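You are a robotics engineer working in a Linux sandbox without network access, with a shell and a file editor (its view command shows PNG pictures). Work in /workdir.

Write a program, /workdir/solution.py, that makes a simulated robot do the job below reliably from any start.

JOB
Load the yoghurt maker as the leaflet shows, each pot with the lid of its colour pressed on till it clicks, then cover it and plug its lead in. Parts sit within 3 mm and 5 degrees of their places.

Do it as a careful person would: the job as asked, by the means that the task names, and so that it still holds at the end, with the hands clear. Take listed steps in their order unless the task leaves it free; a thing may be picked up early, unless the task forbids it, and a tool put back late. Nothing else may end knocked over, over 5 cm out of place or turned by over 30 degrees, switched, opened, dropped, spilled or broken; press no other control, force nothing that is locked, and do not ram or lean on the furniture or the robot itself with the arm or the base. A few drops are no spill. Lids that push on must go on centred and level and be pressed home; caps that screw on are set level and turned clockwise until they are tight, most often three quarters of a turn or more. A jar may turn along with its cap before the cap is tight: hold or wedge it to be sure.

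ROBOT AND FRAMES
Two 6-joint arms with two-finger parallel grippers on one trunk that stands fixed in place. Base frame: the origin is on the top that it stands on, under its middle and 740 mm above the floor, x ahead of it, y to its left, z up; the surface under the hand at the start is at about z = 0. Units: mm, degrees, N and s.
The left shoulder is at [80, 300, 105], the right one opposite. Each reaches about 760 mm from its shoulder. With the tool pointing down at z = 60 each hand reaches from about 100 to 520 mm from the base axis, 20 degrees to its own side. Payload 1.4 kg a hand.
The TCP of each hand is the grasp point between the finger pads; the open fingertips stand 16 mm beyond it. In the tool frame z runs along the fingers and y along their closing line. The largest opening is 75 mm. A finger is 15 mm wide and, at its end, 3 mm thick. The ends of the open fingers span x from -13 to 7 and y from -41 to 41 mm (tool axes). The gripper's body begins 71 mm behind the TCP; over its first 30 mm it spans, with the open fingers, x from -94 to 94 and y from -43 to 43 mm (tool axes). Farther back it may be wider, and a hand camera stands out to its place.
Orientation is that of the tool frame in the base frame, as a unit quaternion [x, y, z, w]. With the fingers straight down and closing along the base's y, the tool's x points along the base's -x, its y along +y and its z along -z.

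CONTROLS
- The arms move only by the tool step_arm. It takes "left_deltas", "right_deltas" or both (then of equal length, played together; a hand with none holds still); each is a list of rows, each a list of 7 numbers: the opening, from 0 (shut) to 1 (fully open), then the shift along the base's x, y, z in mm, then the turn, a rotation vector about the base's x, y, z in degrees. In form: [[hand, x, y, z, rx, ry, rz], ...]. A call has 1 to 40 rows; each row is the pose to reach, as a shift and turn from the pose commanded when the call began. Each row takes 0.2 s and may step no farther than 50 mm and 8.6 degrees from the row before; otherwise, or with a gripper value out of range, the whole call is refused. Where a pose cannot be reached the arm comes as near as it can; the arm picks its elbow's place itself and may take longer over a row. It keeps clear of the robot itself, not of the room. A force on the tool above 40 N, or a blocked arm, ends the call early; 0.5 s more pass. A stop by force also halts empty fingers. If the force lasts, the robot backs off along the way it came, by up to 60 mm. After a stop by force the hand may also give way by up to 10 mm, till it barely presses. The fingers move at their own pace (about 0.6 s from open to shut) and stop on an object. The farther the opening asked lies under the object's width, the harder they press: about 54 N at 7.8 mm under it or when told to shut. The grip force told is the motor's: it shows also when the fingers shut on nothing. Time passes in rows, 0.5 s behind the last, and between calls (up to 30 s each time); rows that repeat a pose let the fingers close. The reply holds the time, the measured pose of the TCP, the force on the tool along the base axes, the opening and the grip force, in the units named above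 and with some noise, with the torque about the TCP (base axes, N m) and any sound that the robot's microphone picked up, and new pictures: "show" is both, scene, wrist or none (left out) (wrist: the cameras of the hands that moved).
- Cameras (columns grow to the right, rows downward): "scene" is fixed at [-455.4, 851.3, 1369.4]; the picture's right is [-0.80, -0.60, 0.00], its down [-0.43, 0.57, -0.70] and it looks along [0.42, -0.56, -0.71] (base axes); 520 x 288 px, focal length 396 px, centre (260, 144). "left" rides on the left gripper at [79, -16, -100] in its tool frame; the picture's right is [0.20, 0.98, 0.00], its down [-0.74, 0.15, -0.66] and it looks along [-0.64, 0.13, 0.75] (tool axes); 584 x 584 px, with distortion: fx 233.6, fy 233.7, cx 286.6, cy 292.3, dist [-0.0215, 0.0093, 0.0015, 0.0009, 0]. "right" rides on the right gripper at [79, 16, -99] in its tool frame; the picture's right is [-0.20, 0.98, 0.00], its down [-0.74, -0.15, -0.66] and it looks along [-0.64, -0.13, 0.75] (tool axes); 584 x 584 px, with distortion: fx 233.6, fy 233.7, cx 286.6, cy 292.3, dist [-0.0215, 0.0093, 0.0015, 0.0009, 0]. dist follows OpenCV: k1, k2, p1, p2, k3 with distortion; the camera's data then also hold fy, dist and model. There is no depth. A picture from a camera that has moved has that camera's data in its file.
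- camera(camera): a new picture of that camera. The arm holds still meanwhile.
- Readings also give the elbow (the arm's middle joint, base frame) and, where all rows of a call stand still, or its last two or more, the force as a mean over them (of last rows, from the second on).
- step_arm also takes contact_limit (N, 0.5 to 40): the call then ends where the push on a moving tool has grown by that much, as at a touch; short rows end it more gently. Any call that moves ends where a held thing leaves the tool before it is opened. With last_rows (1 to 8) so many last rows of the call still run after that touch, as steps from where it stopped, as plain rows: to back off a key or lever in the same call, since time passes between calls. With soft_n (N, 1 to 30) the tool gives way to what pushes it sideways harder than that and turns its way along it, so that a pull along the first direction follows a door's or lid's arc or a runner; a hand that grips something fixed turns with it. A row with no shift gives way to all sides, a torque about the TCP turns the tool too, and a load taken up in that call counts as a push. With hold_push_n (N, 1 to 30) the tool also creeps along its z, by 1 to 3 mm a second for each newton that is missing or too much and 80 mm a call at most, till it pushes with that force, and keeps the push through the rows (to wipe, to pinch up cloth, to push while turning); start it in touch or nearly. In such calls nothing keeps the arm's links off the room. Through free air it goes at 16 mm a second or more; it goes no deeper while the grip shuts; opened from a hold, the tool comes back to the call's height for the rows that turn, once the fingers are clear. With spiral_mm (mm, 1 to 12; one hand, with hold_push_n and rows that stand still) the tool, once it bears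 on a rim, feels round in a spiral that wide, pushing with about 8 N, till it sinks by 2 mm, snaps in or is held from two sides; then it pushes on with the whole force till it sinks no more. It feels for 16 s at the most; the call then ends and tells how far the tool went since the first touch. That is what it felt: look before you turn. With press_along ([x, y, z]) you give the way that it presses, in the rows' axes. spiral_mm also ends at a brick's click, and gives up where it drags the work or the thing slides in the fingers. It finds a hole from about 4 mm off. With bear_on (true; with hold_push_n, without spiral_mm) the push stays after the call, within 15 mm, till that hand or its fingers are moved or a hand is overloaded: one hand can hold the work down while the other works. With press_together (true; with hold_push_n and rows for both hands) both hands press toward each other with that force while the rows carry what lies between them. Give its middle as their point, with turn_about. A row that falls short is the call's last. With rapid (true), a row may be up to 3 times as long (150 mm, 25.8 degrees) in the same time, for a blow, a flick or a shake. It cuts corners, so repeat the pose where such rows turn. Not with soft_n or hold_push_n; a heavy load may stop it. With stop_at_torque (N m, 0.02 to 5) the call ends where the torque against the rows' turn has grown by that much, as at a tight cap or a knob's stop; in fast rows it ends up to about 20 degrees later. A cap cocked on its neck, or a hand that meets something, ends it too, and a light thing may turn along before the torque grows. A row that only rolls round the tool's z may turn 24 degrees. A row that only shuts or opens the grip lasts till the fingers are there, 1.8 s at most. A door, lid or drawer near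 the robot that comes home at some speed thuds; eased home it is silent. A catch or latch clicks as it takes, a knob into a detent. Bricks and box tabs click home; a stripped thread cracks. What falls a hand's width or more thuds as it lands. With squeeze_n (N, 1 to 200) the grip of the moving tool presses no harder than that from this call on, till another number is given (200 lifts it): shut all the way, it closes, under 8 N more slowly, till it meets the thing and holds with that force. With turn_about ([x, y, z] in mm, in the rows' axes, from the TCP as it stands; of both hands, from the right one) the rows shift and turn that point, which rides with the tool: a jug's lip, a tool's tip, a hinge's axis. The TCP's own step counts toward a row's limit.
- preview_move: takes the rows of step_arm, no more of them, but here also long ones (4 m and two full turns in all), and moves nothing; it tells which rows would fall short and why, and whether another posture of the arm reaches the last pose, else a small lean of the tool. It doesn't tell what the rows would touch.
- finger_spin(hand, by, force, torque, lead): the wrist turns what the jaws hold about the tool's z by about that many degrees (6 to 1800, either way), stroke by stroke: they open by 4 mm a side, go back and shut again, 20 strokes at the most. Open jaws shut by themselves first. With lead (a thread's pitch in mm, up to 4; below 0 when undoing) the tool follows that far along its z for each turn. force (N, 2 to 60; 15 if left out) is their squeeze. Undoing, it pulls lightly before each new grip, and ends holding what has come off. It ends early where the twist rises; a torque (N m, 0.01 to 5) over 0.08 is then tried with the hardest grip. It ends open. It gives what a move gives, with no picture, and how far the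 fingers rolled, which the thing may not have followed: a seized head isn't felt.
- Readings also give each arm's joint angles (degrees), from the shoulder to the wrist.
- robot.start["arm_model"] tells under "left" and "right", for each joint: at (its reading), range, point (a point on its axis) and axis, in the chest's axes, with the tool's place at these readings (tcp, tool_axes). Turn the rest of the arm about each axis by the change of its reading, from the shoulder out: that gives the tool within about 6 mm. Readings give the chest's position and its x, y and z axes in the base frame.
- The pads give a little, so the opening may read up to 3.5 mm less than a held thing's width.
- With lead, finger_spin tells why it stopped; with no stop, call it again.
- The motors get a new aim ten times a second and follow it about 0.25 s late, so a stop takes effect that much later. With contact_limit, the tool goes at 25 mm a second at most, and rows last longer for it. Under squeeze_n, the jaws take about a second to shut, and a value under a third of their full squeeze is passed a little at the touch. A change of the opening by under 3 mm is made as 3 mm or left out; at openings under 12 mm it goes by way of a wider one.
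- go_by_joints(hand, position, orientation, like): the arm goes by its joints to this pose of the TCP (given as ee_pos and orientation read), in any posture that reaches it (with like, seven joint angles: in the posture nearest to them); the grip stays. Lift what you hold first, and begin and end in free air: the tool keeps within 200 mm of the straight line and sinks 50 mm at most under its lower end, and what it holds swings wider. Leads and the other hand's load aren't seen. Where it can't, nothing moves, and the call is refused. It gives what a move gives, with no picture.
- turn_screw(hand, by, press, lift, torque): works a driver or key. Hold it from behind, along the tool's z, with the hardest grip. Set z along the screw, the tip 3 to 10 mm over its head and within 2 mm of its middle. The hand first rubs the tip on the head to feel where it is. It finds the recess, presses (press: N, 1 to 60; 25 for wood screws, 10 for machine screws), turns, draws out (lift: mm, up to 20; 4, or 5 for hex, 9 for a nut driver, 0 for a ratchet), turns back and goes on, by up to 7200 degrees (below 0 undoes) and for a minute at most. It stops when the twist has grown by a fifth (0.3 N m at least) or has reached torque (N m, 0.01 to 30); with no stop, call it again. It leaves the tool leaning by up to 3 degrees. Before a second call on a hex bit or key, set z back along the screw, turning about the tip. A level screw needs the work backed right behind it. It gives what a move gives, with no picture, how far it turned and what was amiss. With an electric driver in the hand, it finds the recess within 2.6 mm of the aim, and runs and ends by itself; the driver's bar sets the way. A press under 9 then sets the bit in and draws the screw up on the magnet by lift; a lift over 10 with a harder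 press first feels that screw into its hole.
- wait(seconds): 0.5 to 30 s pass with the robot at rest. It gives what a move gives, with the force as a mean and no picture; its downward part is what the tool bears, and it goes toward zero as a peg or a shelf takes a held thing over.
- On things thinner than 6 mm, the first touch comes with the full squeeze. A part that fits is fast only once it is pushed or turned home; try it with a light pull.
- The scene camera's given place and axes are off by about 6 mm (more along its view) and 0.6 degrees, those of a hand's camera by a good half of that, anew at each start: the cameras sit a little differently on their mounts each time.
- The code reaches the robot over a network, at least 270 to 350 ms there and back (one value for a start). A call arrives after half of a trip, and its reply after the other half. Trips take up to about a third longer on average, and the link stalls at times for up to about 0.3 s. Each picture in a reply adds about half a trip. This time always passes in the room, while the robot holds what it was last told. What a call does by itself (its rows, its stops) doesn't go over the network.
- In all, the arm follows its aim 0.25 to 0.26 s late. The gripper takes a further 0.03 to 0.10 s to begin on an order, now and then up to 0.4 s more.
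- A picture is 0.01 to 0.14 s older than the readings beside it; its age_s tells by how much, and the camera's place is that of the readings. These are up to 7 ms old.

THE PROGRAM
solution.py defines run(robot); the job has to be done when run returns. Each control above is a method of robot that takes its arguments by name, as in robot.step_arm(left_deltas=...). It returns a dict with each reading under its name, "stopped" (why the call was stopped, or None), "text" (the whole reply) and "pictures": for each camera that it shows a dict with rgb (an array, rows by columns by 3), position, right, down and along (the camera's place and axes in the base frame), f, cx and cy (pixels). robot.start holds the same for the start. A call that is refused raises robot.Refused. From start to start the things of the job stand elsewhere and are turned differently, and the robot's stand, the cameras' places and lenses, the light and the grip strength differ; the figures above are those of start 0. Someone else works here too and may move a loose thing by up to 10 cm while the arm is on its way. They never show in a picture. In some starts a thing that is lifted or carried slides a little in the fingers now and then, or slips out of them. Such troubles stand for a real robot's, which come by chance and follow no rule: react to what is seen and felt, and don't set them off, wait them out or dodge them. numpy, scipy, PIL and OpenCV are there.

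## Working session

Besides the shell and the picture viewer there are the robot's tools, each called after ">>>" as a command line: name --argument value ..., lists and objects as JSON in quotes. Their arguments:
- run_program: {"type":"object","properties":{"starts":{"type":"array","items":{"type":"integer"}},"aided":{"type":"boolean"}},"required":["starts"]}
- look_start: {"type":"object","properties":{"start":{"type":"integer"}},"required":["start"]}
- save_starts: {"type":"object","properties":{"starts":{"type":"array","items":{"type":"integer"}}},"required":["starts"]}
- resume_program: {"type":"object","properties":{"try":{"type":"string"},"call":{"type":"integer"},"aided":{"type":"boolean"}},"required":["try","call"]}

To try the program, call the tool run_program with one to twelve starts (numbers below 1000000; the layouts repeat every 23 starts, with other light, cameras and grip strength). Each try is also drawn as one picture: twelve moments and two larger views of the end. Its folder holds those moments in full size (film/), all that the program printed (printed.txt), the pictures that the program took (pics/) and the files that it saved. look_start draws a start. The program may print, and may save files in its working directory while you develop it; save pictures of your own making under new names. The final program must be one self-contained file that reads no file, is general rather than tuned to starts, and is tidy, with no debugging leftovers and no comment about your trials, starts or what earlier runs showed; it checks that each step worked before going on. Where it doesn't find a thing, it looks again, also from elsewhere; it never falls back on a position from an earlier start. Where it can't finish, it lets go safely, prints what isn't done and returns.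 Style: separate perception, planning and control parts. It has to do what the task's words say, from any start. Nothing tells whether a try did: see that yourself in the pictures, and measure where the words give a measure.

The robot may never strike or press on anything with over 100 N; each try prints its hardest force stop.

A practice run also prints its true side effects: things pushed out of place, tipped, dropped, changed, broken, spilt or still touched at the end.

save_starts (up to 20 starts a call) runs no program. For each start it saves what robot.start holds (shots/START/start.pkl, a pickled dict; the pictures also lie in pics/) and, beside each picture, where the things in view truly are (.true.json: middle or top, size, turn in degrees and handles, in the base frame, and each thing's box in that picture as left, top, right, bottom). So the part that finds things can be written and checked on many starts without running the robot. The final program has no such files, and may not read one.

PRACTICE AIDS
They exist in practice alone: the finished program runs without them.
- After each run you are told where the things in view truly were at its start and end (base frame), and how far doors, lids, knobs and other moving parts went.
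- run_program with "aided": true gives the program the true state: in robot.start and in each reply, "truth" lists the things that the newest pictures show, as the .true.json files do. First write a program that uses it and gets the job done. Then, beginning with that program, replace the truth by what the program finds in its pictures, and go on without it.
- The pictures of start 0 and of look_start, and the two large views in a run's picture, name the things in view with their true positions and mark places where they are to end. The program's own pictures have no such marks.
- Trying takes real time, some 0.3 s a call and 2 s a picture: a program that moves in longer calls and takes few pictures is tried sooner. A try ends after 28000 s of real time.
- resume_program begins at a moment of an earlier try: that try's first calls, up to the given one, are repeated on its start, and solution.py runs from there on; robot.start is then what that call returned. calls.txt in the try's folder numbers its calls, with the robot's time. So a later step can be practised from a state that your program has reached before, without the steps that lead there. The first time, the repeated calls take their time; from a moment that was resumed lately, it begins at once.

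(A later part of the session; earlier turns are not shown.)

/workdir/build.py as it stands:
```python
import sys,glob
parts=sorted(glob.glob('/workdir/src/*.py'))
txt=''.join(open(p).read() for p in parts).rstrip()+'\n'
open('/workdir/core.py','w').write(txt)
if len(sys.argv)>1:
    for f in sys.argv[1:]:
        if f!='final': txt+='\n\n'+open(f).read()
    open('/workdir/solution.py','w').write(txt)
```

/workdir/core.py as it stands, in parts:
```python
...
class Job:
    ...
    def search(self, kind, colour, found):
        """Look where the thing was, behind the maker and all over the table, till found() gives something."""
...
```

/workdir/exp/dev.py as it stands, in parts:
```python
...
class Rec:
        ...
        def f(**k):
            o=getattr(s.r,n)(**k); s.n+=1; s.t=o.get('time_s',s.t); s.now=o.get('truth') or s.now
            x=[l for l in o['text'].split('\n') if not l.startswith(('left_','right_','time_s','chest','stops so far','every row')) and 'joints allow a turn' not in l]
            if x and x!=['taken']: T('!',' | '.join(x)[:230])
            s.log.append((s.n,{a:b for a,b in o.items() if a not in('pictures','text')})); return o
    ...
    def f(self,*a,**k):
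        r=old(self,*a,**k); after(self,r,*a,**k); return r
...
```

>>> run_program --starts '[13,20,21,22,7,8,0,9,10]' --aided true

```text
start 13: the program ran to its end; ended at 1756 s after 848 calls; force stops 0; side effects: none; picture: runs/042_start13/film.png
truly, at the start (base frame, mm): yoghurt maker middle [396.0, 180.0, 26.0], turned -135.0 degrees; plain yoghurt pot middle [109.0, -18.0, 32.0], turned 49.0 degrees; damson yoghurt pot middle [209.0, 76.0, 32.0], turned 75.0 degrees; quince yoghurt pot middle [287.0, -27.0, 32.0], turned -60.0 degrees; damson yoghurt pot middle [523.0, 57.0, 32.0], turned 28.0 degrees; quince yoghurt pot middle [95.0, 122.0, 32.0], turned 38.0 degrees; damson yoghurt pot middle [161.0, -87.0, 32.0], turned 83.0 degrees; quince yoghurt pot middle [351.0, -112.0, 32.0], turned -12.0 degrees; clear cover middle [784.0, 320.0, 42.0], turned -128.0 degrees; white pot lid middle [647.0, 422.0, 8.0], turned -139.0 degrees; purple pot lid middle [646.0, 613.0, 8.0], turned -18.0 degrees; yellow pot lid middle [466.0, 490.0, 8.0], turned -171.0 degrees; purple pot lid middle [279.0, 393.0, 8.0], turned -70.0 degrees; yellow pot lid middle [257.0, -162.0, 8.0], turned -117.0 degrees; purple pot lid middle [520.0, 403.0, 8.0], turned -116.0 degrees; yellow pot lid middle [706.0, 527.0, 8.0], turned 108.0 degrees
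truly, at the end (base frame, mm): yoghurt maker middle [395.0, 172.0, 26.0], turned -114.0 degrees; plain yoghurt pot middle [395.0, 164.0, 56.0], turned 106.0 degrees; damson yoghurt pot middle [365.0, 98.0, 56.0], turned 53.0 degrees; quince yoghurt pot middle [419.0, 229.0, 61.0], turned -33.0 degrees; damson yoghurt pot middle [465.0, 173.0, 56.0], turned 39.0 degrees; quince yoghurt pot middle [323.0, 156.0, 56.0], turned 55.0 degrees; damson yoghurt pot middle [351.0, 222.0, 56.0], turned 143.0 degrees; quince yoghurt pot middle [438.0, 107.0, 56.0], turned 16.0 degrees; clear cover middle [329.0, 455.0, 42.0], turned 11.0 degrees; white pot lid middle [395.0, 164.0, 84.0], turned -171.0 degrees; purple pot lid middle [465.0, 173.0, 84.0], turned -121.0 degrees; yellow pot lid middle [412.0, 227.0, 88.0], turned 139.0 degrees; purple pot lid middle [351.0, 222.0, 84.0], turned -122.0 degrees; yellow pot lid middle [323.0, 156.0, 84.0], turned -78.0 degrees; purple pot lid middle [365.0, 98.0, 84.0], turned -145.0 degrees; yellow pot lid middle [438.0, 107.0, 84.0], turned 125.0 degrees
737 put_cover_on () no cover is to be found within reach
763 put_cover_on () no cover is to be found within reach
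789 put_cover_on () no cover is to be found within reach
817 put_cover_on () no cover is to be found within reach
844 put_cover_on () no cover is to be found within reach
Could not put the cover on: no cover is to be found within reach.
Not done: put the cover on; plug the lead in.
calls 848 time 1755.4 cpu 202

start 20: the program ran to its end; ended at 1412 s after 721 calls; force stops 0; side effects: none; picture: runs/042_start20/film.png
truly, at the start (base frame, mm): yoghurt maker middle [352.0, -242.0, 26.0], turned -90.0 degrees; plain yoghurt pot middle [527.0, -242.0, 32.0], turned 90.0 degrees; damson yoghurt pot middle [305.0, -453.0, 32.0], turned -131.0 degrees; quince yoghurt pot middle [504.0, -412.0, 32.0], turned 99.0 degrees; damson yoghurt pot middle [526.0, -564.0, 32.0], turned 165.0 degrees; quince yoghurt pot middle [129.0, -422.0, 32.0], turned 177.0 degrees; damson yoghurt pot middle [332.0, -601.0, 32.0], turned 86.0 degrees; quince yoghurt pot middle [420.0, -467.0, 32.0], turned 126.0 degrees; clear cover middle [501.0, 59.0, 42.0], turned -89.0 degrees; white pot lid middle [164.0, -116.0, 8.0], turned 55.0 degrees; purple pot lid middle [268.0, 239.0, 8.0], turned 48.0 degrees; yellow pot lid middle [211.0, 14.0, 8.0], turned -95.0 degrees; purple pot lid middle [317.0, 153.0, 8.0], turned 177.0 degrees; yellow pot lid middle [179.0, -557.0, 8.0], turned 131.0 degrees; purple pot lid middle [327.0, 52.0, 8.0], turned -62.0 degrees; yellow pot lid middle [443.0, 273.0, 8.0], turned 57.0 degrees
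truly, at the end (base frame, mm): yoghurt maker middle [353.0, -243.0, 26.0], turned -90.0 degrees; plain yoghurt pot middle [354.0, -250.0, 56.0], turned 92.0 degrees; damson yoghurt pot middle [355.0, -322.0, 56.0], turned -103.0 degrees; quince yoghurt pot middle [293.0, -286.0, 56.0], turned 116.0 degrees; damson yoghurt pot middle [419.0, -214.0, 56.0], turned -153.0 degrees; quince yoghurt pot middle [417.0, -286.0, 56.0], turned -168.0 degrees; damson yoghurt pot middle [292.0, -214.0, 56.0], turned 138.0 degrees; quince yoghurt pot middle [355.0, -178.0, 56.0], turned 158.0 degrees; clear cover middle [356.0, -250.0, 86.0], turned -118.0 degrees; white pot lid middle [354.0, -250.0, 84.0], turned 6.0 degrees; purple pot lid middle [419.0, -214.0, 84.0], turned -22.0 degrees; yellow pot lid middle [293.0, -286.0, 84.0], turned -169.0 degrees; purple pot lid middle [355.0, -322.0, 84.0], turned 113.0 degrees; yellow pot lid middle [355.0, -178.0, 84.0], turned -159.0 degrees; purple pot lid middle [292.0, -214.0, 84.0], turned -110.0 degrees; yellow pot lid middle [417.0, -286.0, 84.0], turned -79.0 degrees
501 lid_pot ('yellow', 3) the right arm was stopped
The maker is loaded, covered and plugged in.
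calls 721 time 1412.0 cpu 244

start 21: the program ran to its end; ended at 1510 s after 795 calls; force stops 0; side effects: none; picture: runs/042_start21/film.png
truly, at the start (base frame, mm): yoghurt maker middle [467.0, 180.0, 26.0], turned -135.0 degrees; plain yoghurt pot middle [53.0, 83.0, 32.0], turned -61.0 degrees; damson yoghurt pot middle [271.0, -87.0, 32.0], turned -143.0 degrees; quince yoghurt pot middle [285.0, 92.0, 32.0], turned -144.0 degrees; damson yoghurt pot middle [433.0, -77.0, 32.0], turned 6.0 degrees; quince yoghurt pot middle [236.0, 235.0, 32.0], turned -4.0 degrees; damson yoghurt pot middle [358.0, -12.0, 32.0], turned -144.0 degrees; quince yoghurt pot middle [169.0, -11.0, 32.0], turned -74.0 degrees; clear cover middle [813.0, 287.0, 42.0], turned -133.0 degrees; white pot lid middle [593.0, 423.0, 8.0], turned -141.0 degrees; purple pot lid middle [698.0, 405.0, 8.0], turned -66.0 degrees; yellow pot lid middle [504.0, 452.0, 8.0], turned 144.0 degrees; purple pot lid middle [370.0, 408.0, 8.0], turned 143.0 degrees; yellow pot lid middle [142.0, -139.0, 8.0], turned -126.0 degrees; purple pot lid middle [426.0, 554.0, 8.0], turned -51.0 degrees; yellow pot lid middle [756.0, 509.0, 8.0], turned -95.0 degrees
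truly, at the end (base frame, mm): yoghurt maker middle [465.0, 167.0, 26.0], turned -105.0 degrees; plain yoghurt pot middle [467.0, 159.0, 56.0], turned 42.0 degrees; quince yoghurt pot middle [396.0, 142.0, 56.0], turned -111.0 degrees; damson yoghurt pot middle [536.0, 176.0, 56.0], turned 35.0 degrees; quince yoghurt pot middle [517.0, 109.0, 56.0], turned -37.0 degrees; damson yoghurt pot middle [415.0, 211.0, 56.0], turned -112.0 degrees; quince yoghurt pot middle [484.0, 229.0, 56.0], turned -13.0 degrees; clear cover middle [467.0, 159.0, 86.0], turned -107.0 degrees; white pot lid middle [467.0, 159.0, 84.0], turned -173.0 degrees; purple pot lid middle [536.0, 176.0, 84.0], turned -151.0 degrees; yellow pot lid middle [396.0, 142.0, 84.0], turned 114.0 degrees; purple pot lid middle [415.0, 211.0, 84.0], turned 110.0 degrees; yellow pot lid middle [484.0, 229.0, 84.0], turned -56.0 degrees; purple pot lid middle [447.0, 91.0, 84.0], turned -99.0 degrees; yellow pot lid middle [517.0, 109.0, 84.0], turned -72.0 degrees; lead plug middle [505.0, 302.0, 23.0], turned 165.0 degrees
671 put_cover_on () no cover is to be found within reach
The maker is loaded, covered and plugged in.
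calls 795 time 1509.8 cpu 172

start 22: the program ran to its end; ended at 1493 s after 784 calls; force stops 0; side effects: none; picture: runs/042_start22/film.png
truly, at the start (base frame, mm): yoghurt maker middle [396.0, 110.0, 26.0], turned -135.0 degrees; plain yoghurt pot middle [99.0, 116.0, 32.0], turned -107.0 degrees; damson yoghurt pot middle [125.0, 3.0, 32.0], turned 4.0 degrees; quince yoghurt pot middle [550.0, -5.0, 32.0], turned 27.0 degrees; damson yoghurt pot middle [314.0, -100.0, 32.0], turned 68.0 degrees; quince yoghurt pot middle [210.0, -165.0, 32.0], turned -110.0 degrees; quince yoghurt pot middle [447.0, -88.0, 32.0], turned 33.0 degrees; clear cover middle [773.0, 248.0, 42.0], turned -135.0 degrees; white pot lid middle [751.0, 480.0, 8.0], turned -71.0 degrees; purple pot lid middle [645.0, 513.0, 8.0], turned -16.0 degrees; yellow pot lid middle [432.0, 377.0, 8.0], turned -48.0 degrees; purple pot lid middle [212.0, 208.0, 8.0], turned 0.0 degrees; yellow pot lid middle [195.0, 51.0, 8.0], turned -46.0 degrees; purple pot lid middle [574.0, 319.0, 8.0], turned -130.0 degrees; yellow pot lid middle [524.0, 493.0, 8.0], turned -155.0 degrees; lead plug middle [464.0, 285.0, 8.0], turned 45.0 degrees
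truly, at the end (base frame, mm): yoghurt maker middle [396.0, 98.0, 26.0], turned -125.0 degrees; plain yoghurt pot middle [393.0, 90.0, 56.0], turned -76.0 degrees; damson yoghurt pot middle [362.0, 155.0, 56.0], turned 56.0 degrees; quince yoghurt pot middle [424.0, 25.0, 56.0], turned 6.0 degrees; damson yoghurt pot middle [352.0, 31.0, 56.0], turned 38.0 degrees; quince yoghurt pot middle [433.0, 149.0, 56.0], turned -75.0 degrees; damson yoghurt pot middle [466.0, 84.0, 56.0], turned 162.0 degrees; quince yoghurt pot middle [321.0, 96.0, 56.0], turned 25.0 degrees; clear cover middle [394.0, 89.0, 86.0], turned -164.0 degrees; white pot lid middle [393.0, 90.0, 84.0], turned -110.0 degrees; purple pot lid middle [466.0, 84.0, 84.0], turned -64.0 degrees; yellow pot lid middle [321.0, 96.0, 84.0], turned -98.0 degrees; purple pot lid middle [362.0, 155.0, 84.0], turned -25.0 degrees; yellow pot lid middle [433.0, 149.0, 84.0], turned -21.0 degrees; purple pot lid middle [352.0, 31.0, 84.0], turned 140.0 degrees; yellow pot lid middle [424.0, 25.0, 84.0], turned 146.0 degrees
The maker is loaded, covered and plugged in.
calls 784 time 1492.5 cpu 169

start 7: the program ran to its end; ended at 1553 s after 764 calls; force stops 0; side effects: none; picture: runs/042_start7/film.png
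truly, at the start (base frame, mm): yoghurt maker middle [396.0, 180.0, 26.0], turned -135.0 degrees; plain yoghurt pot middle [318.0, -160.0, 32.0], turned -103.0 degrees; damson yoghurt pot middle [184.0, 212.0, 32.0], turned 165.0 degrees; quince yoghurt pot middle [221.0, 94.0, 32.0], turned -159.0 degrees; damson yoghurt pot middle [86.0, -82.0, 32.0], turned -55.0 degrees; damson yoghurt pot middle [195.0, -1.0, 32.0], turned -28.0 degrees; quince yoghurt pot middle [304.0, -29.0, 32.0], turned -100.0 degrees; clear cover middle [752.0, 298.0, 42.0], turned -136.0 degrees; white pot lid middle [540.0, 694.0, 8.0], turned -22.0 degrees; purple pot lid middle [593.0, 391.0, 8.0], turned 68.0 degrees; yellow pot lid middle [318.0, 345.0, 8.0], turned -51.0 degrees; purple pot lid middle [651.0, 505.0, 8.0], turned 123.0 degrees; yellow pot lid middle [390.0, -78.0, 8.0], turned -95.0 degrees; purple pot lid middle [592.0, 104.0, 8.0], turned -11.0 degrees; yellow pot lid middle [471.0, 499.0, 8.0], turned 29.0 degrees; lead plug middle [464.0, 356.0, 8.0], turned 45.0 degrees
truly, at the end (base frame, mm): yoghurt maker middle [396.0, 180.0, 26.0], turned -135.0 degrees; damson yoghurt pot middle [461.0, 155.0, 56.0], turned 147.0 degrees; quince yoghurt pot middle [443.0, 223.0, 56.0], turned -102.0 degrees; damson yoghurt pot middle [342.0, 123.0, 56.0], turned 43.0 degrees; damson yoghurt pot middle [373.0, 243.0, 56.0], turned -2.0 degrees; quince yoghurt pot middle [322.0, 191.0, 56.0], turned -84.0 degrees; clear cover middle [394.0, 172.0, 86.0], turned -157.0 degrees; white pot lid middle [393.0, 173.0, 84.0], turned -98.0 degrees; purple pot lid middle [373.0, 243.0, 84.0], turned 18.0 degrees; yellow pot lid middle [443.0, 223.0, 84.0], turned -42.0 degrees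; purple pot lid middle [461.0, 155.0, 84.0], turned 83.0 degrees; yellow pot lid middle [410.0, 104.0, 84.0], turned -89.0 degrees; purple pot lid middle [342.0, 123.0, 84.0], turned -39.0 degrees; yellow pot lid middle [322.0, 191.0, 84.0], turned -36.0 degrees; lead plug middle [497.0, 278.0, 23.0], turned 136.0 degrees; succulent middle [194.0, -435.0, 53.0], turned 3.0 degrees
The maker is loaded, covered and plugged in.
calls 764 time 1552.7 cpu 256

start 8: the program ran to its end; ended at 1661 s after 762 calls; force stops 0; side effects: none; picture: runs/042_start8/film.png
truly, at the start (base frame, mm): yoghurt maker middle [411.0, -295.0, 26.0], turned -176.0 degrees; plain yoghurt pot middle [533.0, -651.0, 32.0], turned -86.0 degrees; damson yoghurt pot middle [353.0, -511.0, 32.0], turned -98.0 degrees; quince yoghurt pot middle [403.0, -626.0, 32.0], turned -72.0 degrees; damson yoghurt pot middle [131.0, -606.0, 32.0], turned 72.0 degrees; quince yoghurt pot middle [243.0, -659.0, 32.0], turned 65.0 degrees; damson yoghurt pot middle [487.0, -574.0, 32.0], turned -94.0 degrees; quince yoghurt pot middle [452.0, -482.0, 32.0], turned -27.0 degrees; clear cover middle [511.0, 25.0, 42.0], turned -94.0 degrees; white pot lid middle [475.0, 211.0, 8.0], turned 138.0 degrees; purple pot lid middle [340.0, 46.0, 8.0], turned -78.0 degrees; yellow pot lid middle [131.0, -399.0, 8.0], turned 96.0 degrees; purple pot lid middle [182.0, 90.0, 8.0], turned -15.0 degrees; yellow pot lid middle [344.0, 189.0, 8.0], turned 80.0 degrees; cactus middle [645.0, 290.0, 81.0], turned -56.0 degrees; black lead middle [619.0, -43.0, 14.0]
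truly, at the end (base frame, mm): yoghurt maker middle [404.0, -370.0, 26.0], turned -79.0 degrees; plain yoghurt pot middle [409.0, -377.0, 56.0], turned -48.0 degrees; damson yoghurt pot middle [422.0, -447.0, 56.0], turned -103.0 degrees; quince yoghurt pot middle [394.0, -306.0, 56.0], turned -15.0 degrees; damson yoghurt pot middle [339.0, -352.0, 56.0], turned 156.0 degrees; quince yoghurt pot middle [354.0, -423.0, 56.0], turned 136.0 degrees; damson yoghurt pot middle [462.0, -329.0, 56.0], turned -53.0 degrees; quince yoghurt pot middle [476.0, -399.0, 56.0], turned 11.0 degrees; clear cover middle [409.0, -376.0, 86.0], turned -129.0 degrees; white pot lid middle [409.0, -377.0, 84.0], turned 20.0 degrees; purple pot lid middle [462.0, -329.0, 84.0], turned -105.0 degrees; yellow pot lid middle [394.0, -306.0, 84.0], turned -103.0 degrees; purple pot lid middle [422.0, -447.0, 84.0], turned -170.0 degrees; yellow pot lid middle [476.0, -399.0, 84.0], turned 111.0 degrees; purple pot lid middle [339.0, -352.0, 84.0], turned -82.0 degrees; yellow pot lid middle [354.0, -423.0, 84.0], turned 26.0 degrees
750 plug_in () the plug is not in its place
752 plug_in () the plug cannot be taken
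754 plug_in () the plug cannot be taken
756 plug_in () the plug cannot be taken
758 plug_in () the plug cannot be taken
Could not plug the lead in: the plug cannot be taken.
Not done: plug the lead in.
calls 762 time 1661.3 cpu 432

start 0: the program ran to its end; ended at 1646 s after 788 calls; force stops 0; side effects: none; picture: runs/042_start0/film.png
truly, at the start (base frame, mm): yoghurt maker middle [265.0, -302.0, 26.0], turned -8.0 degrees; plain yoghurt pot middle [523.0, -390.0, 32.0], turned -179.0 degrees; damson yoghurt pot middle [516.0, -531.0, 32.0], turned 77.0 degrees; quince yoghurt pot middle [536.0, -301.0, 32.0], turned -174.0 degrees; damson yoghurt pot middle [256.0, -509.0, 32.0], turned -35.0 degrees; quince yoghurt pot middle [398.0, -483.0, 32.0], turned -178.0 degrees; damson yoghurt pot middle [325.0, -618.0, 32.0], turned -151.0 degrees; quince yoghurt pot middle [450.0, -658.0, 32.0], turned 9.0 degrees; clear cover middle [532.0, 22.0, 42.0], turned -87.0 degrees; white pot lid middle [115.0, -119.0, 8.0], turned 88.0 degrees; purple pot lid middle [136.0, 213.0, 8.0], turned 157.0 degrees; yellow pot lid middle [340.0, -21.0, 8.0], turned 10.0 degrees; purple pot lid middle [272.0, 75.0, 8.0], turned 78.0 degrees; yellow pot lid middle [157.0, -634.0, 8.0], turned 173.0 degrees; purple pot lid middle [459.0, -210.0, 8.0], turned -87.0 degrees; yellow pot lid middle [350.0, 219.0, 8.0], turned -57.0 degrees
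truly, at the end (base frame, mm): yoghurt maker middle [298.0, -350.0, 26.0], turned -84.0 degrees; plain yoghurt pot middle [300.0, -356.0, 56.0], turned -166.0 degrees; damson yoghurt pot middle [358.0, -314.0, 56.0], turned 114.0 degrees; quince yoghurt pot middle [242.0, -399.0, 56.0], turned 145.0 degrees; damson yoghurt pot middle [234.0, -328.0, 56.0], turned 9.0 degrees; quince yoghurt pot middle [292.0, -286.0, 56.0], turned -145.0 degrees; damson yoghurt pot middle [308.0, -428.0, 56.0], turned -145.0 degrees; quince yoghurt pot middle [367.0, -385.0, 56.0], turned 63.0 degrees; clear cover middle [302.0, -356.0, 86.0], turned -119.0 degrees; white pot lid middle [300.0, -356.0, 84.0], turned 32.0 degrees; purple pot lid middle [358.0, -314.0, 84.0], turned 49.0 degrees; yellow pot lid middle [242.0, -399.0, 84.0], turned -31.0 degrees; purple pot lid middle [234.0, -328.0, 84.0], turned 29.0 degrees; yellow pot lid middle [292.0, -286.0, 84.0], turned -109.0 degrees; purple pot lid middle [308.0, -428.0, 84.0], turned -129.0 degrees; yellow pot lid middle [367.0, -385.0, 84.0], turned -107.0 degrees
708 plug_in () the plug is not in its place
714 plug_in () the right hand does not get to where it should
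737 plug_in () no plug is to be found within reach
761 plug_in () no plug is to be found within reach
785 plug_in () no plug is to be found within reach
Could not plug the lead in: no plug is to be found within reach.
Not done: plug the lead in.
calls 788 time 1645.9 cpu 234

start 9: the program ran to its end; ended at 1422 s after 759 calls; force stops 0; side effects: none; picture: runs/042_start9/film.png
truly, at the start (base frame, mm): yoghurt maker middle [396.0, 110.0, 26.0], turned -135.0 degrees; plain yoghurt pot middle [109.0, 110.0, 32.0], turned -56.0 degrees; damson yoghurt pot middle [291.0, -62.0, 32.0], turned 173.0 degrees; quince yoghurt pot middle [222.0, 211.0, 32.0], turned 41.0 degrees; damson yoghurt pot middle [514.0, -17.0, 32.0], turned -114.0 degrees; quince yoghurt pot middle [138.0, 5.0, 32.0], turned -174.0 degrees; damson yoghurt pot middle [196.0, -99.0, 32.0], turned -152.0 degrees; quince yoghurt pot middle [49.0, -88.0, 32.0], turned -69.0 degrees; clear cover middle [769.0, 231.0, 42.0], turned -129.0 degrees; white pot lid middle [323.0, 357.0, 8.0], turned 145.0 degrees; purple pot lid middle [579.0, 367.0, 8.0], turned -170.0 degrees; yellow pot lid middle [435.0, 488.0, 8.0], turned 160.0 degrees; purple pot lid middle [494.0, 588.0, 8.0], turned 84.0 degrees; yellow pot lid middle [331.0, -174.0, 8.0], turned 150.0 degrees; purple pot lid middle [664.0, 406.0, 8.0], turned 48.0 degrees; yellow pot lid middle [678.0, 576.0, 8.0], turned -106.0 degrees
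truly, at the end (base frame, mm): yoghurt maker middle [396.0, 110.0, 26.0], turned -135.0 degrees; plain yoghurt pot middle [391.0, 102.0, 56.0], turned -11.0 degrees; damson yoghurt pot middle [342.0, 52.0, 56.0], turned -171.0 degrees; quince yoghurt pot middle [324.0, 121.0, 56.0], turned -10.0 degrees; damson yoghurt pot middle [462.0, 83.0, 56.0], turned -109.0 degrees; quince yoghurt pot middle [442.0, 153.0, 56.0], turned -90.0 degrees; damson yoghurt pot middle [373.0, 172.0, 56.0], turned -119.0 degrees; quince yoghurt pot middle [412.0, 32.0, 56.0], turned -94.0 degrees; clear cover middle [393.0, 102.0, 86.0], turned 177.0 degrees; white pot lid middle [391.0, 102.0, 84.0], turned 87.0 degrees; purple pot lid middle [373.0, 172.0, 84.0], turned 160.0 degrees; yellow pot lid middle [442.0, 153.0, 84.0], turned 82.0 degrees; purple pot lid middle [342.0, 52.0, 84.0], turned 9.0 degrees; yellow pot lid middle [324.0, 121.0, 84.0], turned -168.0 degrees; purple pot lid middle [462.0, 83.0, 84.0], turned -6.0 degrees; yellow pot lid middle [412.0, 32.0, 84.0], turned -170.0 degrees
The maker is loaded, covered and plugged in.
calls 759 time 1421.6 cpu 171

start 10: the program ran to its end; ended at 1362 s after 715 calls; force stops 0; side effects: none; picture: runs/042_start10/film.png
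truly, at the start (base frame, mm): yoghurt maker middle [352.0, -292.0, 26.0], turned -90.0 degrees; plain yoghurt pot middle [152.0, -487.0, 32.0], turned 11.0 degrees; damson yoghurt pot middle [169.0, -310.0, 32.0], turned 91.0 degrees; quince yoghurt pot middle [407.0, -480.0, 32.0], turned 51.0 degrees; damson yoghurt pot middle [491.0, -627.0, 32.0], turned 115.0 degrees; quince yoghurt pot middle [74.0, -573.0, 32.0], turned -100.0 degrees; damson yoghurt pot middle [538.0, -536.0, 32.0], turned -105.0 degrees; quince yoghurt pot middle [548.0, -245.0, 32.0], turned 21.0 degrees; clear cover middle [521.0, 30.0, 42.0], turned -94.0 degrees; white pot lid middle [331.0, 276.0, 8.0], turned -127.0 degrees; purple pot lid middle [73.0, 136.0, 8.0], turned -176.0 degrees; yellow pot lid middle [252.0, -51.0, 8.0], turned -83.0 degrees; purple pot lid middle [115.0, -45.0, 8.0], turned -66.0 degrees; yellow pot lid middle [267.0, -700.0, 8.0], turned -163.0 degrees; yellow pot lid middle [345.0, 91.0, 8.0], turned -96.0 degrees; lead plug middle [277.0, -120.0, 8.0], turned 90.0 degrees
truly, at the end (base frame, mm): yoghurt maker middle [353.0, -293.0, 26.0], turned -90.0 degrees; damson yoghurt pot middle [418.0, -265.0, 56.0], turned 126.0 degrees; quince yoghurt pot middle [293.0, -337.0, 56.0], turned 88.0 degrees; damson yoghurt pot middle [355.0, -372.0, 56.0], turned -92.0 degrees; quince yoghurt pot middle [418.0, -336.0, 56.0], turned 4.0 degrees; clear cover middle [356.0, -300.0, 86.0], turned -129.0 degrees; white pot lid middle [356.0, -300.0, 84.0], turned 170.0 degrees; purple pot lid middle [418.0, -265.0, 84.0], turned 74.0 degrees; yellow pot lid middle [355.0, -229.0, 84.0], turned -136.0 degrees; purple pot lid middle [293.0, -264.0, 84.0],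 turned -133.0 degrees; yellow pot lid middle [293.0, -337.0, 84.0], turned -95.0 degrees; purple pot lid middle [355.0, -372.0, 84.0], turned -2.0 degrees; yellow pot lid middle [418.0, -336.0, 84.0], turned -154.0 degrees; lead plug middle [355.0, -152.0, 22.0], turned -180.0 degrees
84 load_pot ('purple', 2) the right arm was stopped
148 load_pot ('purple', 4) the right arm was stopped
The maker is loaded, covered and plugged in.
calls 715 time 1362.0 cpu 166
```

```bash
cd /workdir && cat trc; grep -n "STEP\|TROUBLE" runs/042_start13/trace.txt | head -50; ./trc 042_start8 720 762
```

```text
#!/bin/bash
# ./trc RUN FROM TO : trace lines between call numbers
awk -v a=${2:-0} -v b=${3:-99999} '$1+0>=a && $1+0<=b' /workdir/runs/$1*/trace.txt | sed -E "s/(\| )?(left|right) joints allow a turn.*z of: \[[^]]*\]? ?\|?//; s/\| (left|right) joints allow.*//; s/out of reach, approached as far as the arm can//; s/array\(//g" | grep -vE '^[0-9]+ [0-9]+s ! *$' | cut -c1-${W:-200}
1:0 0s STEP 0 f () cpu1
3:24 60s STEP 1 face_socket () cpu47
20:64 163s STEP 2 load_pot ('white', 0) cpu52
40:105 228s STEP 3 load_pot ('purple', 2) cpu54
57:143 287s STEP 4 load_pot ('purple', 4) cpu57
75:181 348s STEP 5 load_pot ('purple', 6) cpu61
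92:223 412s STEP 6 load_pot ('yellow', 1) cpu63
109:265 478s STEP 7 load_pot ('yellow', 3) cpu69
127:301 540s STEP 8 load_pot ('yellow', 5) cpu74
146:337 599s STEP 9 lid_pot ('white', 0) cpu77
165:374 666s STEP 10 lid_pot ('purple', 2) cpu84
186:408 724s STEP 11 lid_pot ('purple', 4) cpu90
208:442 785s STEP 12 lid_pot ('purple', 6) cpu95
247:514 918s STEP 13 lid_pot ('yellow', 1) cpu108
270:549 981s STEP 14 lid_pot ('yellow', 3) cpu115
290:582 1041s STEP 15 lid_pot ('yellow', 5) cpu121
331:666 1196s STEP 16 put_cover_on () cpu135
377:737 1375s TROUBLE put_cover_on no cover is to be found within reach
401:763 1468s TROUBLE put_cover_on no cover is to be found within reach
425:789 1560s TROUBLE put_cover_on no cover is to be found within reach
451:817 1654s TROUBLE put_cover_on no cover is to be found within reach
478:844 1748s TROUBLE put_cover_on no cover is to be found within reach
720 1577s  load [ 0.2 -0.3  9.9] pitch 0.25 lean 0.6 [ 276.4 -122.5   35.1] 0.88/14 0.89/16 w 19.0 None
722 1587s  load [ 0.3 -0.3  8.5] pitch 4.92 lean 2.87 [ 365.5 -121.3   40.9] 0.88/14 0.94/17 w 19.0 None
722 1587s  socket True [ 374.4 -173.     0.4] 0.81/46 0.81/46
724 1591s  load [ 0.4 -0.3  8.2] pitch 4.71 lean 2.55 [ 369. -137.   33.] 0.94/16 0.94/16 w 19.0 None
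724 1591s  socket True [ 373.8 -172.3    0.5] 0.87/47 0.89/48
728 1596s  sink 0.71 off [-0.3  0.1] F [-0.1  0.2 -0.3]
729 1598s   bear 1 [-1.4 11.4  0.2 -0.4 -0.1  0. ] [-1.2  0.2  0. ] False
730 1600s   bear 3 [-1.2  9.  -1.7 -0.8 -0.1  0.1] [0.4 3.5 1.2] False
731 1601s   bear 6 [-0.6  7.4 -2.3 -0.4 -0.1 -0.2] [-1.1  8.6  1.1] False
732 1603s   bear 6 [-0.3  6.7 -3.7  0.1  0.3 -0.4] [-1.1  5.1 -3.2] False
733 1604s   bear 6 [-0.7  5.5 -2.8 -0.   0.3 -0.4] [0.1 7.5 1.8] False
734 1606s   bear 6 [-0.6  5.  -1.6  0.1  0.1 -0.6] [-1.4 10.1  4.2] False
735 1607s   bear 9 [-0.5  3.5 -2.  -0.   0.3 -0.4] [-0.6 12.3  3.6] False
736 1609s   bear 12 [-0.3  1.9 -2.3  0.1  0.3 -0.7] [-2.7 13.1  1.5] False
737 1610s   bear 15 [ 0.   0.4 -2.7  0.3  0.3 -0.9] [-3.3 19.2  6.5] False
738 1612s   bear 18 [ 0.5 -1.1 -3.5  0.9  0.4 -1.4] [-5.9 20.7  4.8] False
739 1614s   bear 21 [ 0.8 -2.6 -4.   1.4  0.5 -1.7] [-4.6 25.   6.8] False
740 1615s   bear 24 [ 1.1 -4.1 -4.7  1.9  0.7 -2.2] [-8.1 26.3  5.2] False
741 1617s   bear 27 [  3.8 -24.9  -4.6  -2.3   0.8  -2.1] [-1.2 13.1 -9.4] False
742 1619s   bear 30 [  5.6 -48.4  -3.3  -4.    0.9  -2. ] [-1.6 20.  -5.7] False
743 1621s   bear 33 [  7.8 -80.8  -2.2  -5.9   0.9  -1.6] [ 3.  18.6 -4.8] False
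744 1624s   bear 15 [  8.2 -82.2  -0.5   0.2   1.2  -0.8] [-5.7 20.4  9.4] False
745 1626s ! heard: snap
745 1626s   bear 30 [  8.6 -88.5  -2.3   1.8   1.9  -0.5] [-5.7 26.5  7.8] True
746 1630s   bear 0 [  9.1 -81.7  -2.7   1.2   1.2  -0. ] [-2.4  6.1  4.1] True
750 1636s  drift 0.67
750 1636s  admit False 0.10/5 [-0.8  0.4 -0.1] None
750 1636s TROUBLE plug_in the plug is not in its place
752 1640s TROUBLE plug_in the plug cannot be taken
754 1642s TROUBLE plug_in the plug cannot be taken
756 1645s TROUBLE plug_in the plug cannot be taken
758 1648s TROUBLE plug_in the plug cannot be taken
```

```bash
cd /workdir && ./trc 042_start0 675 716; cat dev1.py | head -80
```

```text
676 1323s  load [ 0.6 -0.3 10.3] pitch 0.44 lean 0.46 [ 276.3 -121.6   35. ] 0.88/14 0.89/16 w 19.2 None
678 1332s  load [ 0.5 -0.2  8.8] pitch 5.23 lean 3.44 [ 281.2 -115.3   42.8] 0.88/14 0.94/17 w 19.2 None
678 1332s  socket True [ 285.4 -165.8    0.3] 0.91/49 0.87/47
680 1337s  load [ 0.7 -0.3  8.9] pitch 4.74 lean 2.61 [ 281.5 -128.8   31.6] 0.94/16 0.94/16 w 19.2 None
680 1337s  socket True [ 285.4 -166.3    0.4] 0.89/48 0.93/50
685 1344s  sink 0.22 off [ 0.5 -0.2] F [ 0.4 -0.1  1.4]
686 1345s   bear 1 [-1.2 11.8 -0.7 -0.6  0.2  0.3] [-1.1 -1.1 -0.5] False
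687 1347s   bear 3 [ 0.2  9.3 -1.3 -0.7 -0.   0.1] [0.4 3.6 0.6] False
688 1348s   bear 6 [ 0.8  8.2 -3.1 -0.3 -0.2  0.1] [-0.6  8.1  1.2] False
689 1350s   bear 6 [ 0.8  7.2 -4.5 -0.  -0.   0.1] [-0.3  4.9 -4. ] False
690 1351s   bear 6 [ 0.6  6.8 -3.3 -0.  -0.   0.1] [0.8 8.  0.5] False
691 1353s   bear 6 [ 0.4  6.5 -1.9 -0.  -0.2  0.1] [0.9 7.9 5.5] False
692 1354s   bear 6 [ 0.3  6.4 -0.6  0.1 -0.3  0.2] [0.3 9.4 7.4] False
693 1356s   bear 9 [ 0.6  5.7 -1.7  0.2 -0.1  0.1] [-2.1 10.4  7.8] False
694 1358s   bear 12 [ 1.   2.8 -2.6 -0.2 -0.2 -0.2] [-3.2 10.9  1.8] False
695 1359s   bear 15 [ 1.5  1.5 -2.1  0.3 -0.3 -0.7] [-3.4 18.   7.4] False
696 1361s   bear 18 [ 1.7  0.5 -2.9  0.5 -0.3 -1. ] [-3.1 18.9  5.2] False
697 1363s   bear 21 [ 2.  -1.1 -3.9  0.6 -0.3 -1.3] [-6.5 21.2  5.9] False
698 1364s   bear 24 [ 1.1 -2.7 -5.5  0.8  0.1 -1.8] [-4.5 23.6  4.4] False
699 1366s   bear 27 [ 1.8 -5.9 -5.9  0.6  0.4 -1.8] [-3.6 23.8  2.3] False
700 1368s   bear 30 [  1.9 -28.9  -4.   -4.3   0.7  -0.5] [ -2.1  14.2 -11.9] False
701 1370s   bear 33 [  1.6 -58.2  -2.9  -6.9   0.8  -0.2] [ -1.2  16.3 -12.5] False
702 1372s   bear 15 [  1.9 -63.2  -0.7  -0.7   1.1  -0.7] [-2.1 18.6  6.1] False
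703 1375s ! heard: snap
703 1375s   bear 30 [  1.9 -69.5  -3.2   0.1   1.9  -0.2] [-4.1 25.5  7.4] True
704 1379s   bear 0 [  2.5 -63.6  -2.4   1.4   1.2   0.7] [-0.9  6.7  6. ] True
708 1386s  admit False 0.18/9 [-0.6 -0.4 -0.2] None
708 1386s TROUBLE plug_in the plug is not in its place
710 1389s lookout [ 387.2 -298.4    0.4]
711 1391s ! right hand : row 1 (row 1: joint 4 at its end (1 is at the shoulder); short by 18.0 mm and 0.0 degrees)
712 1392s ! right hand : row 1 (row 1: joint 4 at its end (1 is at the shoulder); short by 23.0 mm and 0.0 degrees)
713 1393s ! right hand : row 1 (row 1: joint 4 at its end (1 is at the shoulder); short by 23.0 mm and 5.0 degrees)
714 1394s ! right hand : row 1 (row 1: joint 4 at its end (1 is at the shoulder); short by 16.0 mm and 6.0 degrees)
714 1394s TROUBLE plug_in the right hand does not get to where it should
716 1397s lookout [ 387.2 -298.4    0.4]
import os,pickle,glob,json,time,sys
os.system('python3 /workdir/build.py')
from core import *
np.set_printoptions(precision=2,suppress=True,linewidth=200)
def readpose(o,h):
    T=shift(*o[h+'_ee_pos']); T[:3,:3]=Rotation.from_quat(o[h+'_orientation']).as_matrix(); return T
def campose(p):
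    T=shift(*p['position']); T[:3,:3]=Rotation.from_matrix(np.array([p['right'],p['down'],p['along']]).T).as_matrix(); return T
def rawview(o,h):
    T=readpose(o,h); p=o['pictures'][h]; return View(p,inverse(T)@campose(p),T,o[h+'_grip_width'])
def bgr(v): return np.clip(v.image,0,255).astype(np.uint8)[...,::-1].copy()
def dots(im,px,col,s=1,o=(0,0),r=1):
    for p in (np.asarray(px)-o+.5)*s-.5:
        if abs(p).max()<3000: cv2.circle(im,(int(p[0]*16),int(p[1]*16)),int(r*14),col,-1,cv2.LINE_AA,4)
def crop(v,P,half=60,size=400,sets=(),label=None,raw=False):
    c=np.round(v.project(np.array(P))).astype(int); o=c-half
    src=v.picture['rgb'][...,::-1] if raw else bgr(v)
    im=np.pad(src,((600,600),(600,600),(0,0)))[o[1]+600:o[1]+600+2*half,o[0]+600:o[0]+600+2*half]
    im=cv2.resize(im,(size,size),interpolation=cv2.INTER_CUBIC)
    for pts,col in sets: dots(im,v.project(pts),col,size/2/half,o)
    im=im[::-1,::-1].copy()
    if label: cv2.putText(im,str(label),(3,14),0,.5,(0,0,255),1)
    return im
def outline(v,shape,pose):
    r=shape(apply(inverse(pose),v.eye)); P=apply(pose,r[:,:3]); return P[v.sees(P)] if len(P) else P
def tile(ims,cols,out='tmp/a.png'):
    ims=list(ims)
    while len(ims)%cols: ims.append(ims[0]*0)
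    cv2.imwrite(out,np.vstack([np.hstack(ims[i:i+cols]) for i in range(0,len(ims),cols)]))
def views_of(run,cal='runs/011_start1/cal.pkl',h='right'):
    ex=pickle.load(open(cal,'rb')); L=pickle.load(open(f'runs/{run}/log.pkl','rb'))[0]; i=int(h=='right')
    c=Calibration(Linkage(h)); c.adopt(ex['off'][i]); out=[]
    for n,o in enumerate(L):
        if h in o.get('pictures',{}) and h+'_ee_pos' in o:
            v=View(o['pictures'][h],ex['mount'][i],c.tool(c.linkage.joints(readpose(o,h))),o[h+'_grip_width']); v.n=n; v.o=o; out.append(v)
    return out,ex['M']
def rectify(v,pose,u,w,res=.1):
    """picture warped on the plane pose @ (u,w,0)"""
    U,W=np.meshgrid(np.arange(*u,res),np.arange(w[1],w[0],-res)); px=v.project(apply(pose,np.dstack([U,W,0*U])))
    im=np.clip(v.sample(v.image,px,cv2.INTER_CUBIC),0,255); im=((im/255)**.7*255).astype(np.uint8)[...,::-1].copy()
    for x in range(int(np.ceil(u[0]/5)*5),int(u[1]),5):
        X=int((x-u[0])/res); im[::6,X]=(0,0,255); cv2.putText(im,str(x),(X,10),0,.35,(0,255,255))
    for y in range(int(np.ceil(w[0]/5)*5)+5,int(w[1]),5):
        Y=int((w[1]-y)/res); im[Y,::6]=(0,0,255); cv2.putText(im,str(y),(0,Y),0,.35,(0,255,255))
    return im
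def rviews(run,keep=lambda x:True):
    """views recorded by exp/dev.py"""
    d=glob.glob(f'runs/{run}*')[0]; V,log=pickle.load(open(d+'/views.pkl','rb')); out={}; off=0
    F=sorted(glob.glob(d+'/pics/*.png')); F=[f for f in F if not os.path.basename(f).startswith('000')]
    keys=list(dict.fromkeys((x['n'],x['arm']) for x in V)); byn={(int(os.path.basename(f).split('_')[0]),os.path.basename(f).split('_')[1][:-4]):f for f in F}
    if not all(k in byn for k in keys):
        ks=sorted(byn); idx={}
        for k in keys:
            x=[x for x in V if (x['n'],x['arm'])==k][0]
            idx[k]=min((q for q in ks if q[1]==k[1]),key=lambda q:length(np.subtract(json.load(open(byn[q][:-4]+'.json'))['position'],x['pic']['position'])))
        byn={k:byn[q] for k,q in idx.items()}
    for x in V:
        k=(x['n'],x['arm'])
        if x['n'] in out: out[x['n']].bys.append(x['by']); continue
        if not keep(x): continue
        v=View(dict(x['pic'],rgb=cv2.imread(byn[k])[...,::-1].copy()),x['mount'],x['tool'],x['opening']); v.n=x['n']; v.bys=[x['by']]; v.truth=x['truth']; v.arm=x['arm']
        S=Scene(); S.maker=x['maker'] and Thing(**x['maker']); S.fitted=[Thing(**t) for t in x['fitted']]; S.loose=[Thing(**t) for t in x['loose']]; v.scene=S; v.load=x['load'] and Thing(**x['load']); out[v.n]=v
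    return out
def judged(v,shape,pose):
    """(good points, bad points) of a shape's visible edges"""
    r=shape(apply(inverse(pose),v.eye)); r=r[v.sees(apply(pose,r[:,:3]))]; P=apply(pose,r[:,:3]); px=v.project(P)
    al=v.project(apply(pose,r[:,:3]+.1*r[:,3:6]))-px; n=al[:,::-1]*[-1,1]/np.linalg.norm(al,axis=1)[:,None]
    o,c=v.find_edges(px,n,r[:,6:],2); g=(c>.03)&(abs(o)<.8); return [(P[g],(0,255,0)),(P[~g],(0,0,255))]
class FakeArm:
    def __init__(s,n,st):
        s.name=n; s.linkage=Linkage(n); s.calibration=Calibration(s.linkage); s.calibration.adopt(st[0]); s.calibration.mount=st[1]
        s.tool=s.calibration.tool(s.linkage.joints(st[2])); s.load=None
def state(run,i):
    st=pickle.loads(pickle.load(open(glob.glob(f'runs/{run}*')[0]+'/states.pkl','rb'))[i]); S=Scene()
    for k,v in st['scene'].items(): setattr(S,k,[Thing(**t) for t in v] if k in('loose','fitted') else Thing(**v) if k=='maker' else v)
    A=[FakeArm(n,a) for n,a in zip(('left','right'),st['arms'])]
    return S,A,Planner(S,A)
def desc(a,p): return f"t{lean(p@DOWN):.0f}/{wrap(bearing(np.cross(p[:3,1],UP))-bearing(p[:3,3]-a.linkage.base)):.0f}"
```

```bash
cd /workdir && cat > tmp/q7.py <<'EOF'
import glob,re,sys
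import numpy as np
for d in sorted(glob.glob('runs/0[3-9]*')):
    try: L=open(d+'/trace.txt').read().split('\n')
    except: continue
    i=[k for k,l in enumerate(L) if 'STEP 17' in l]
    if not i: continue
    out=[]
    for l in L[i[0]:]:
        m=re.search(r'bear (-?\d+) \[([^]]*)\] \[([^]]*)\] (\w+)',l)
        if m:
            F=int(m[1]); dd=np.array(m[2].split(),float); f=np.array(m[3].split(),float)
            if F>=18 or m[4]=='True' or F==15: out.append(f"{F}:{np.hypot(*dd[:2]):.0f}/{np.hypot(*f[:2]):.0f},{f[2]:.0f}"+('*' if m[4]=='True' else ''))
            if m[4]=='True': break
    p=[l for l in L[i[0]:] if ' load ' in l]
    print(d[5:],re.search(r'pitch (\S+)',p[0])[1] if p else '',re.search(r'pitch (\S+)',p[-1])[1] if p else '',' '.join(out))
EOF
./py tmp/q7.py
```

```text
030_start7 5.25 6.28 
031_start7 5.67 3.64 
032_start7   
033_start7 5.82 9.51 
034_start7 5.74 6.74 
035_start11 3.8 4.71 15:5/10,-2*
035_start16 3.78 4.63 15:2/16,3 18:6/18,2*
035_start17 0.65 1.01 15:5/11,1*
035_start18 4.58 5.29 15:3/16,5 18:5/20,5 21:6/23,5 24:10/25,2*
035_start19 2.65 2.45 15:2/15,6 18:4/19,6 21:8/21,3*
035_start38 4.7 4.06 15:3/16,3 18:8/13,1*
040_start14 5.67 6.78 15:2/13,3 18:4/21,5 21:6/21,4 24:7/26,6 27:8/27,4 30:13/31,2*
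040_start15 5.49 6.01 15:3/16,4 18:6/13,-1*
040_start20   
040_start21   
040_start22   
040_start3 5.87 6.35 15:2/14,2 18:6/14,3*
040_start38 4.62 4.17 15:3/17,5 18:7/15,5*
040_start5 0.53 1.51 15:2/16,6 18:3/19,4 21:8/21,4*
042_start0 0.44 4.74 15:2/18,7 18:2/19,5 21:2/22,6 24:3/24,4 27:6/24,2 30:29/14,-12 33:58/16,-12 15:63/19,6 30:70/26,7*
042_start10 0.53 5.15 15:2/18,4 18:2/18,0 21:2/22,5 24:3/25,4 27:3/29,5 30:5/31,4 33:6/36,4 15:1/15,0 30:4/24,4 15:1/17,-0 30:9/28,1*
042_start20 3.77 4.49 15:3/17,5 18:4/19,2 21:9/21,3*
042_start21 5.25 5.73 12:6/12,3*
042_start22 5.17 5.65 15:6/14,3*
042_start7 5.84 6.91 15:3/17,4 18:4/16,1 21:6/18,-1 24:10/21,2*
042_start8 0.25 4.71 15:0/19,6 18:1/22,5 21:3/25,7 24:4/28,5 27:25/13,-9 30:49/20,-6 33:81/19,-5 15:83/21,9 30:89/27,8*
042_start9 5.7 6.98 15:4/15,2 18:5/20,6 21:10/22,3*
```

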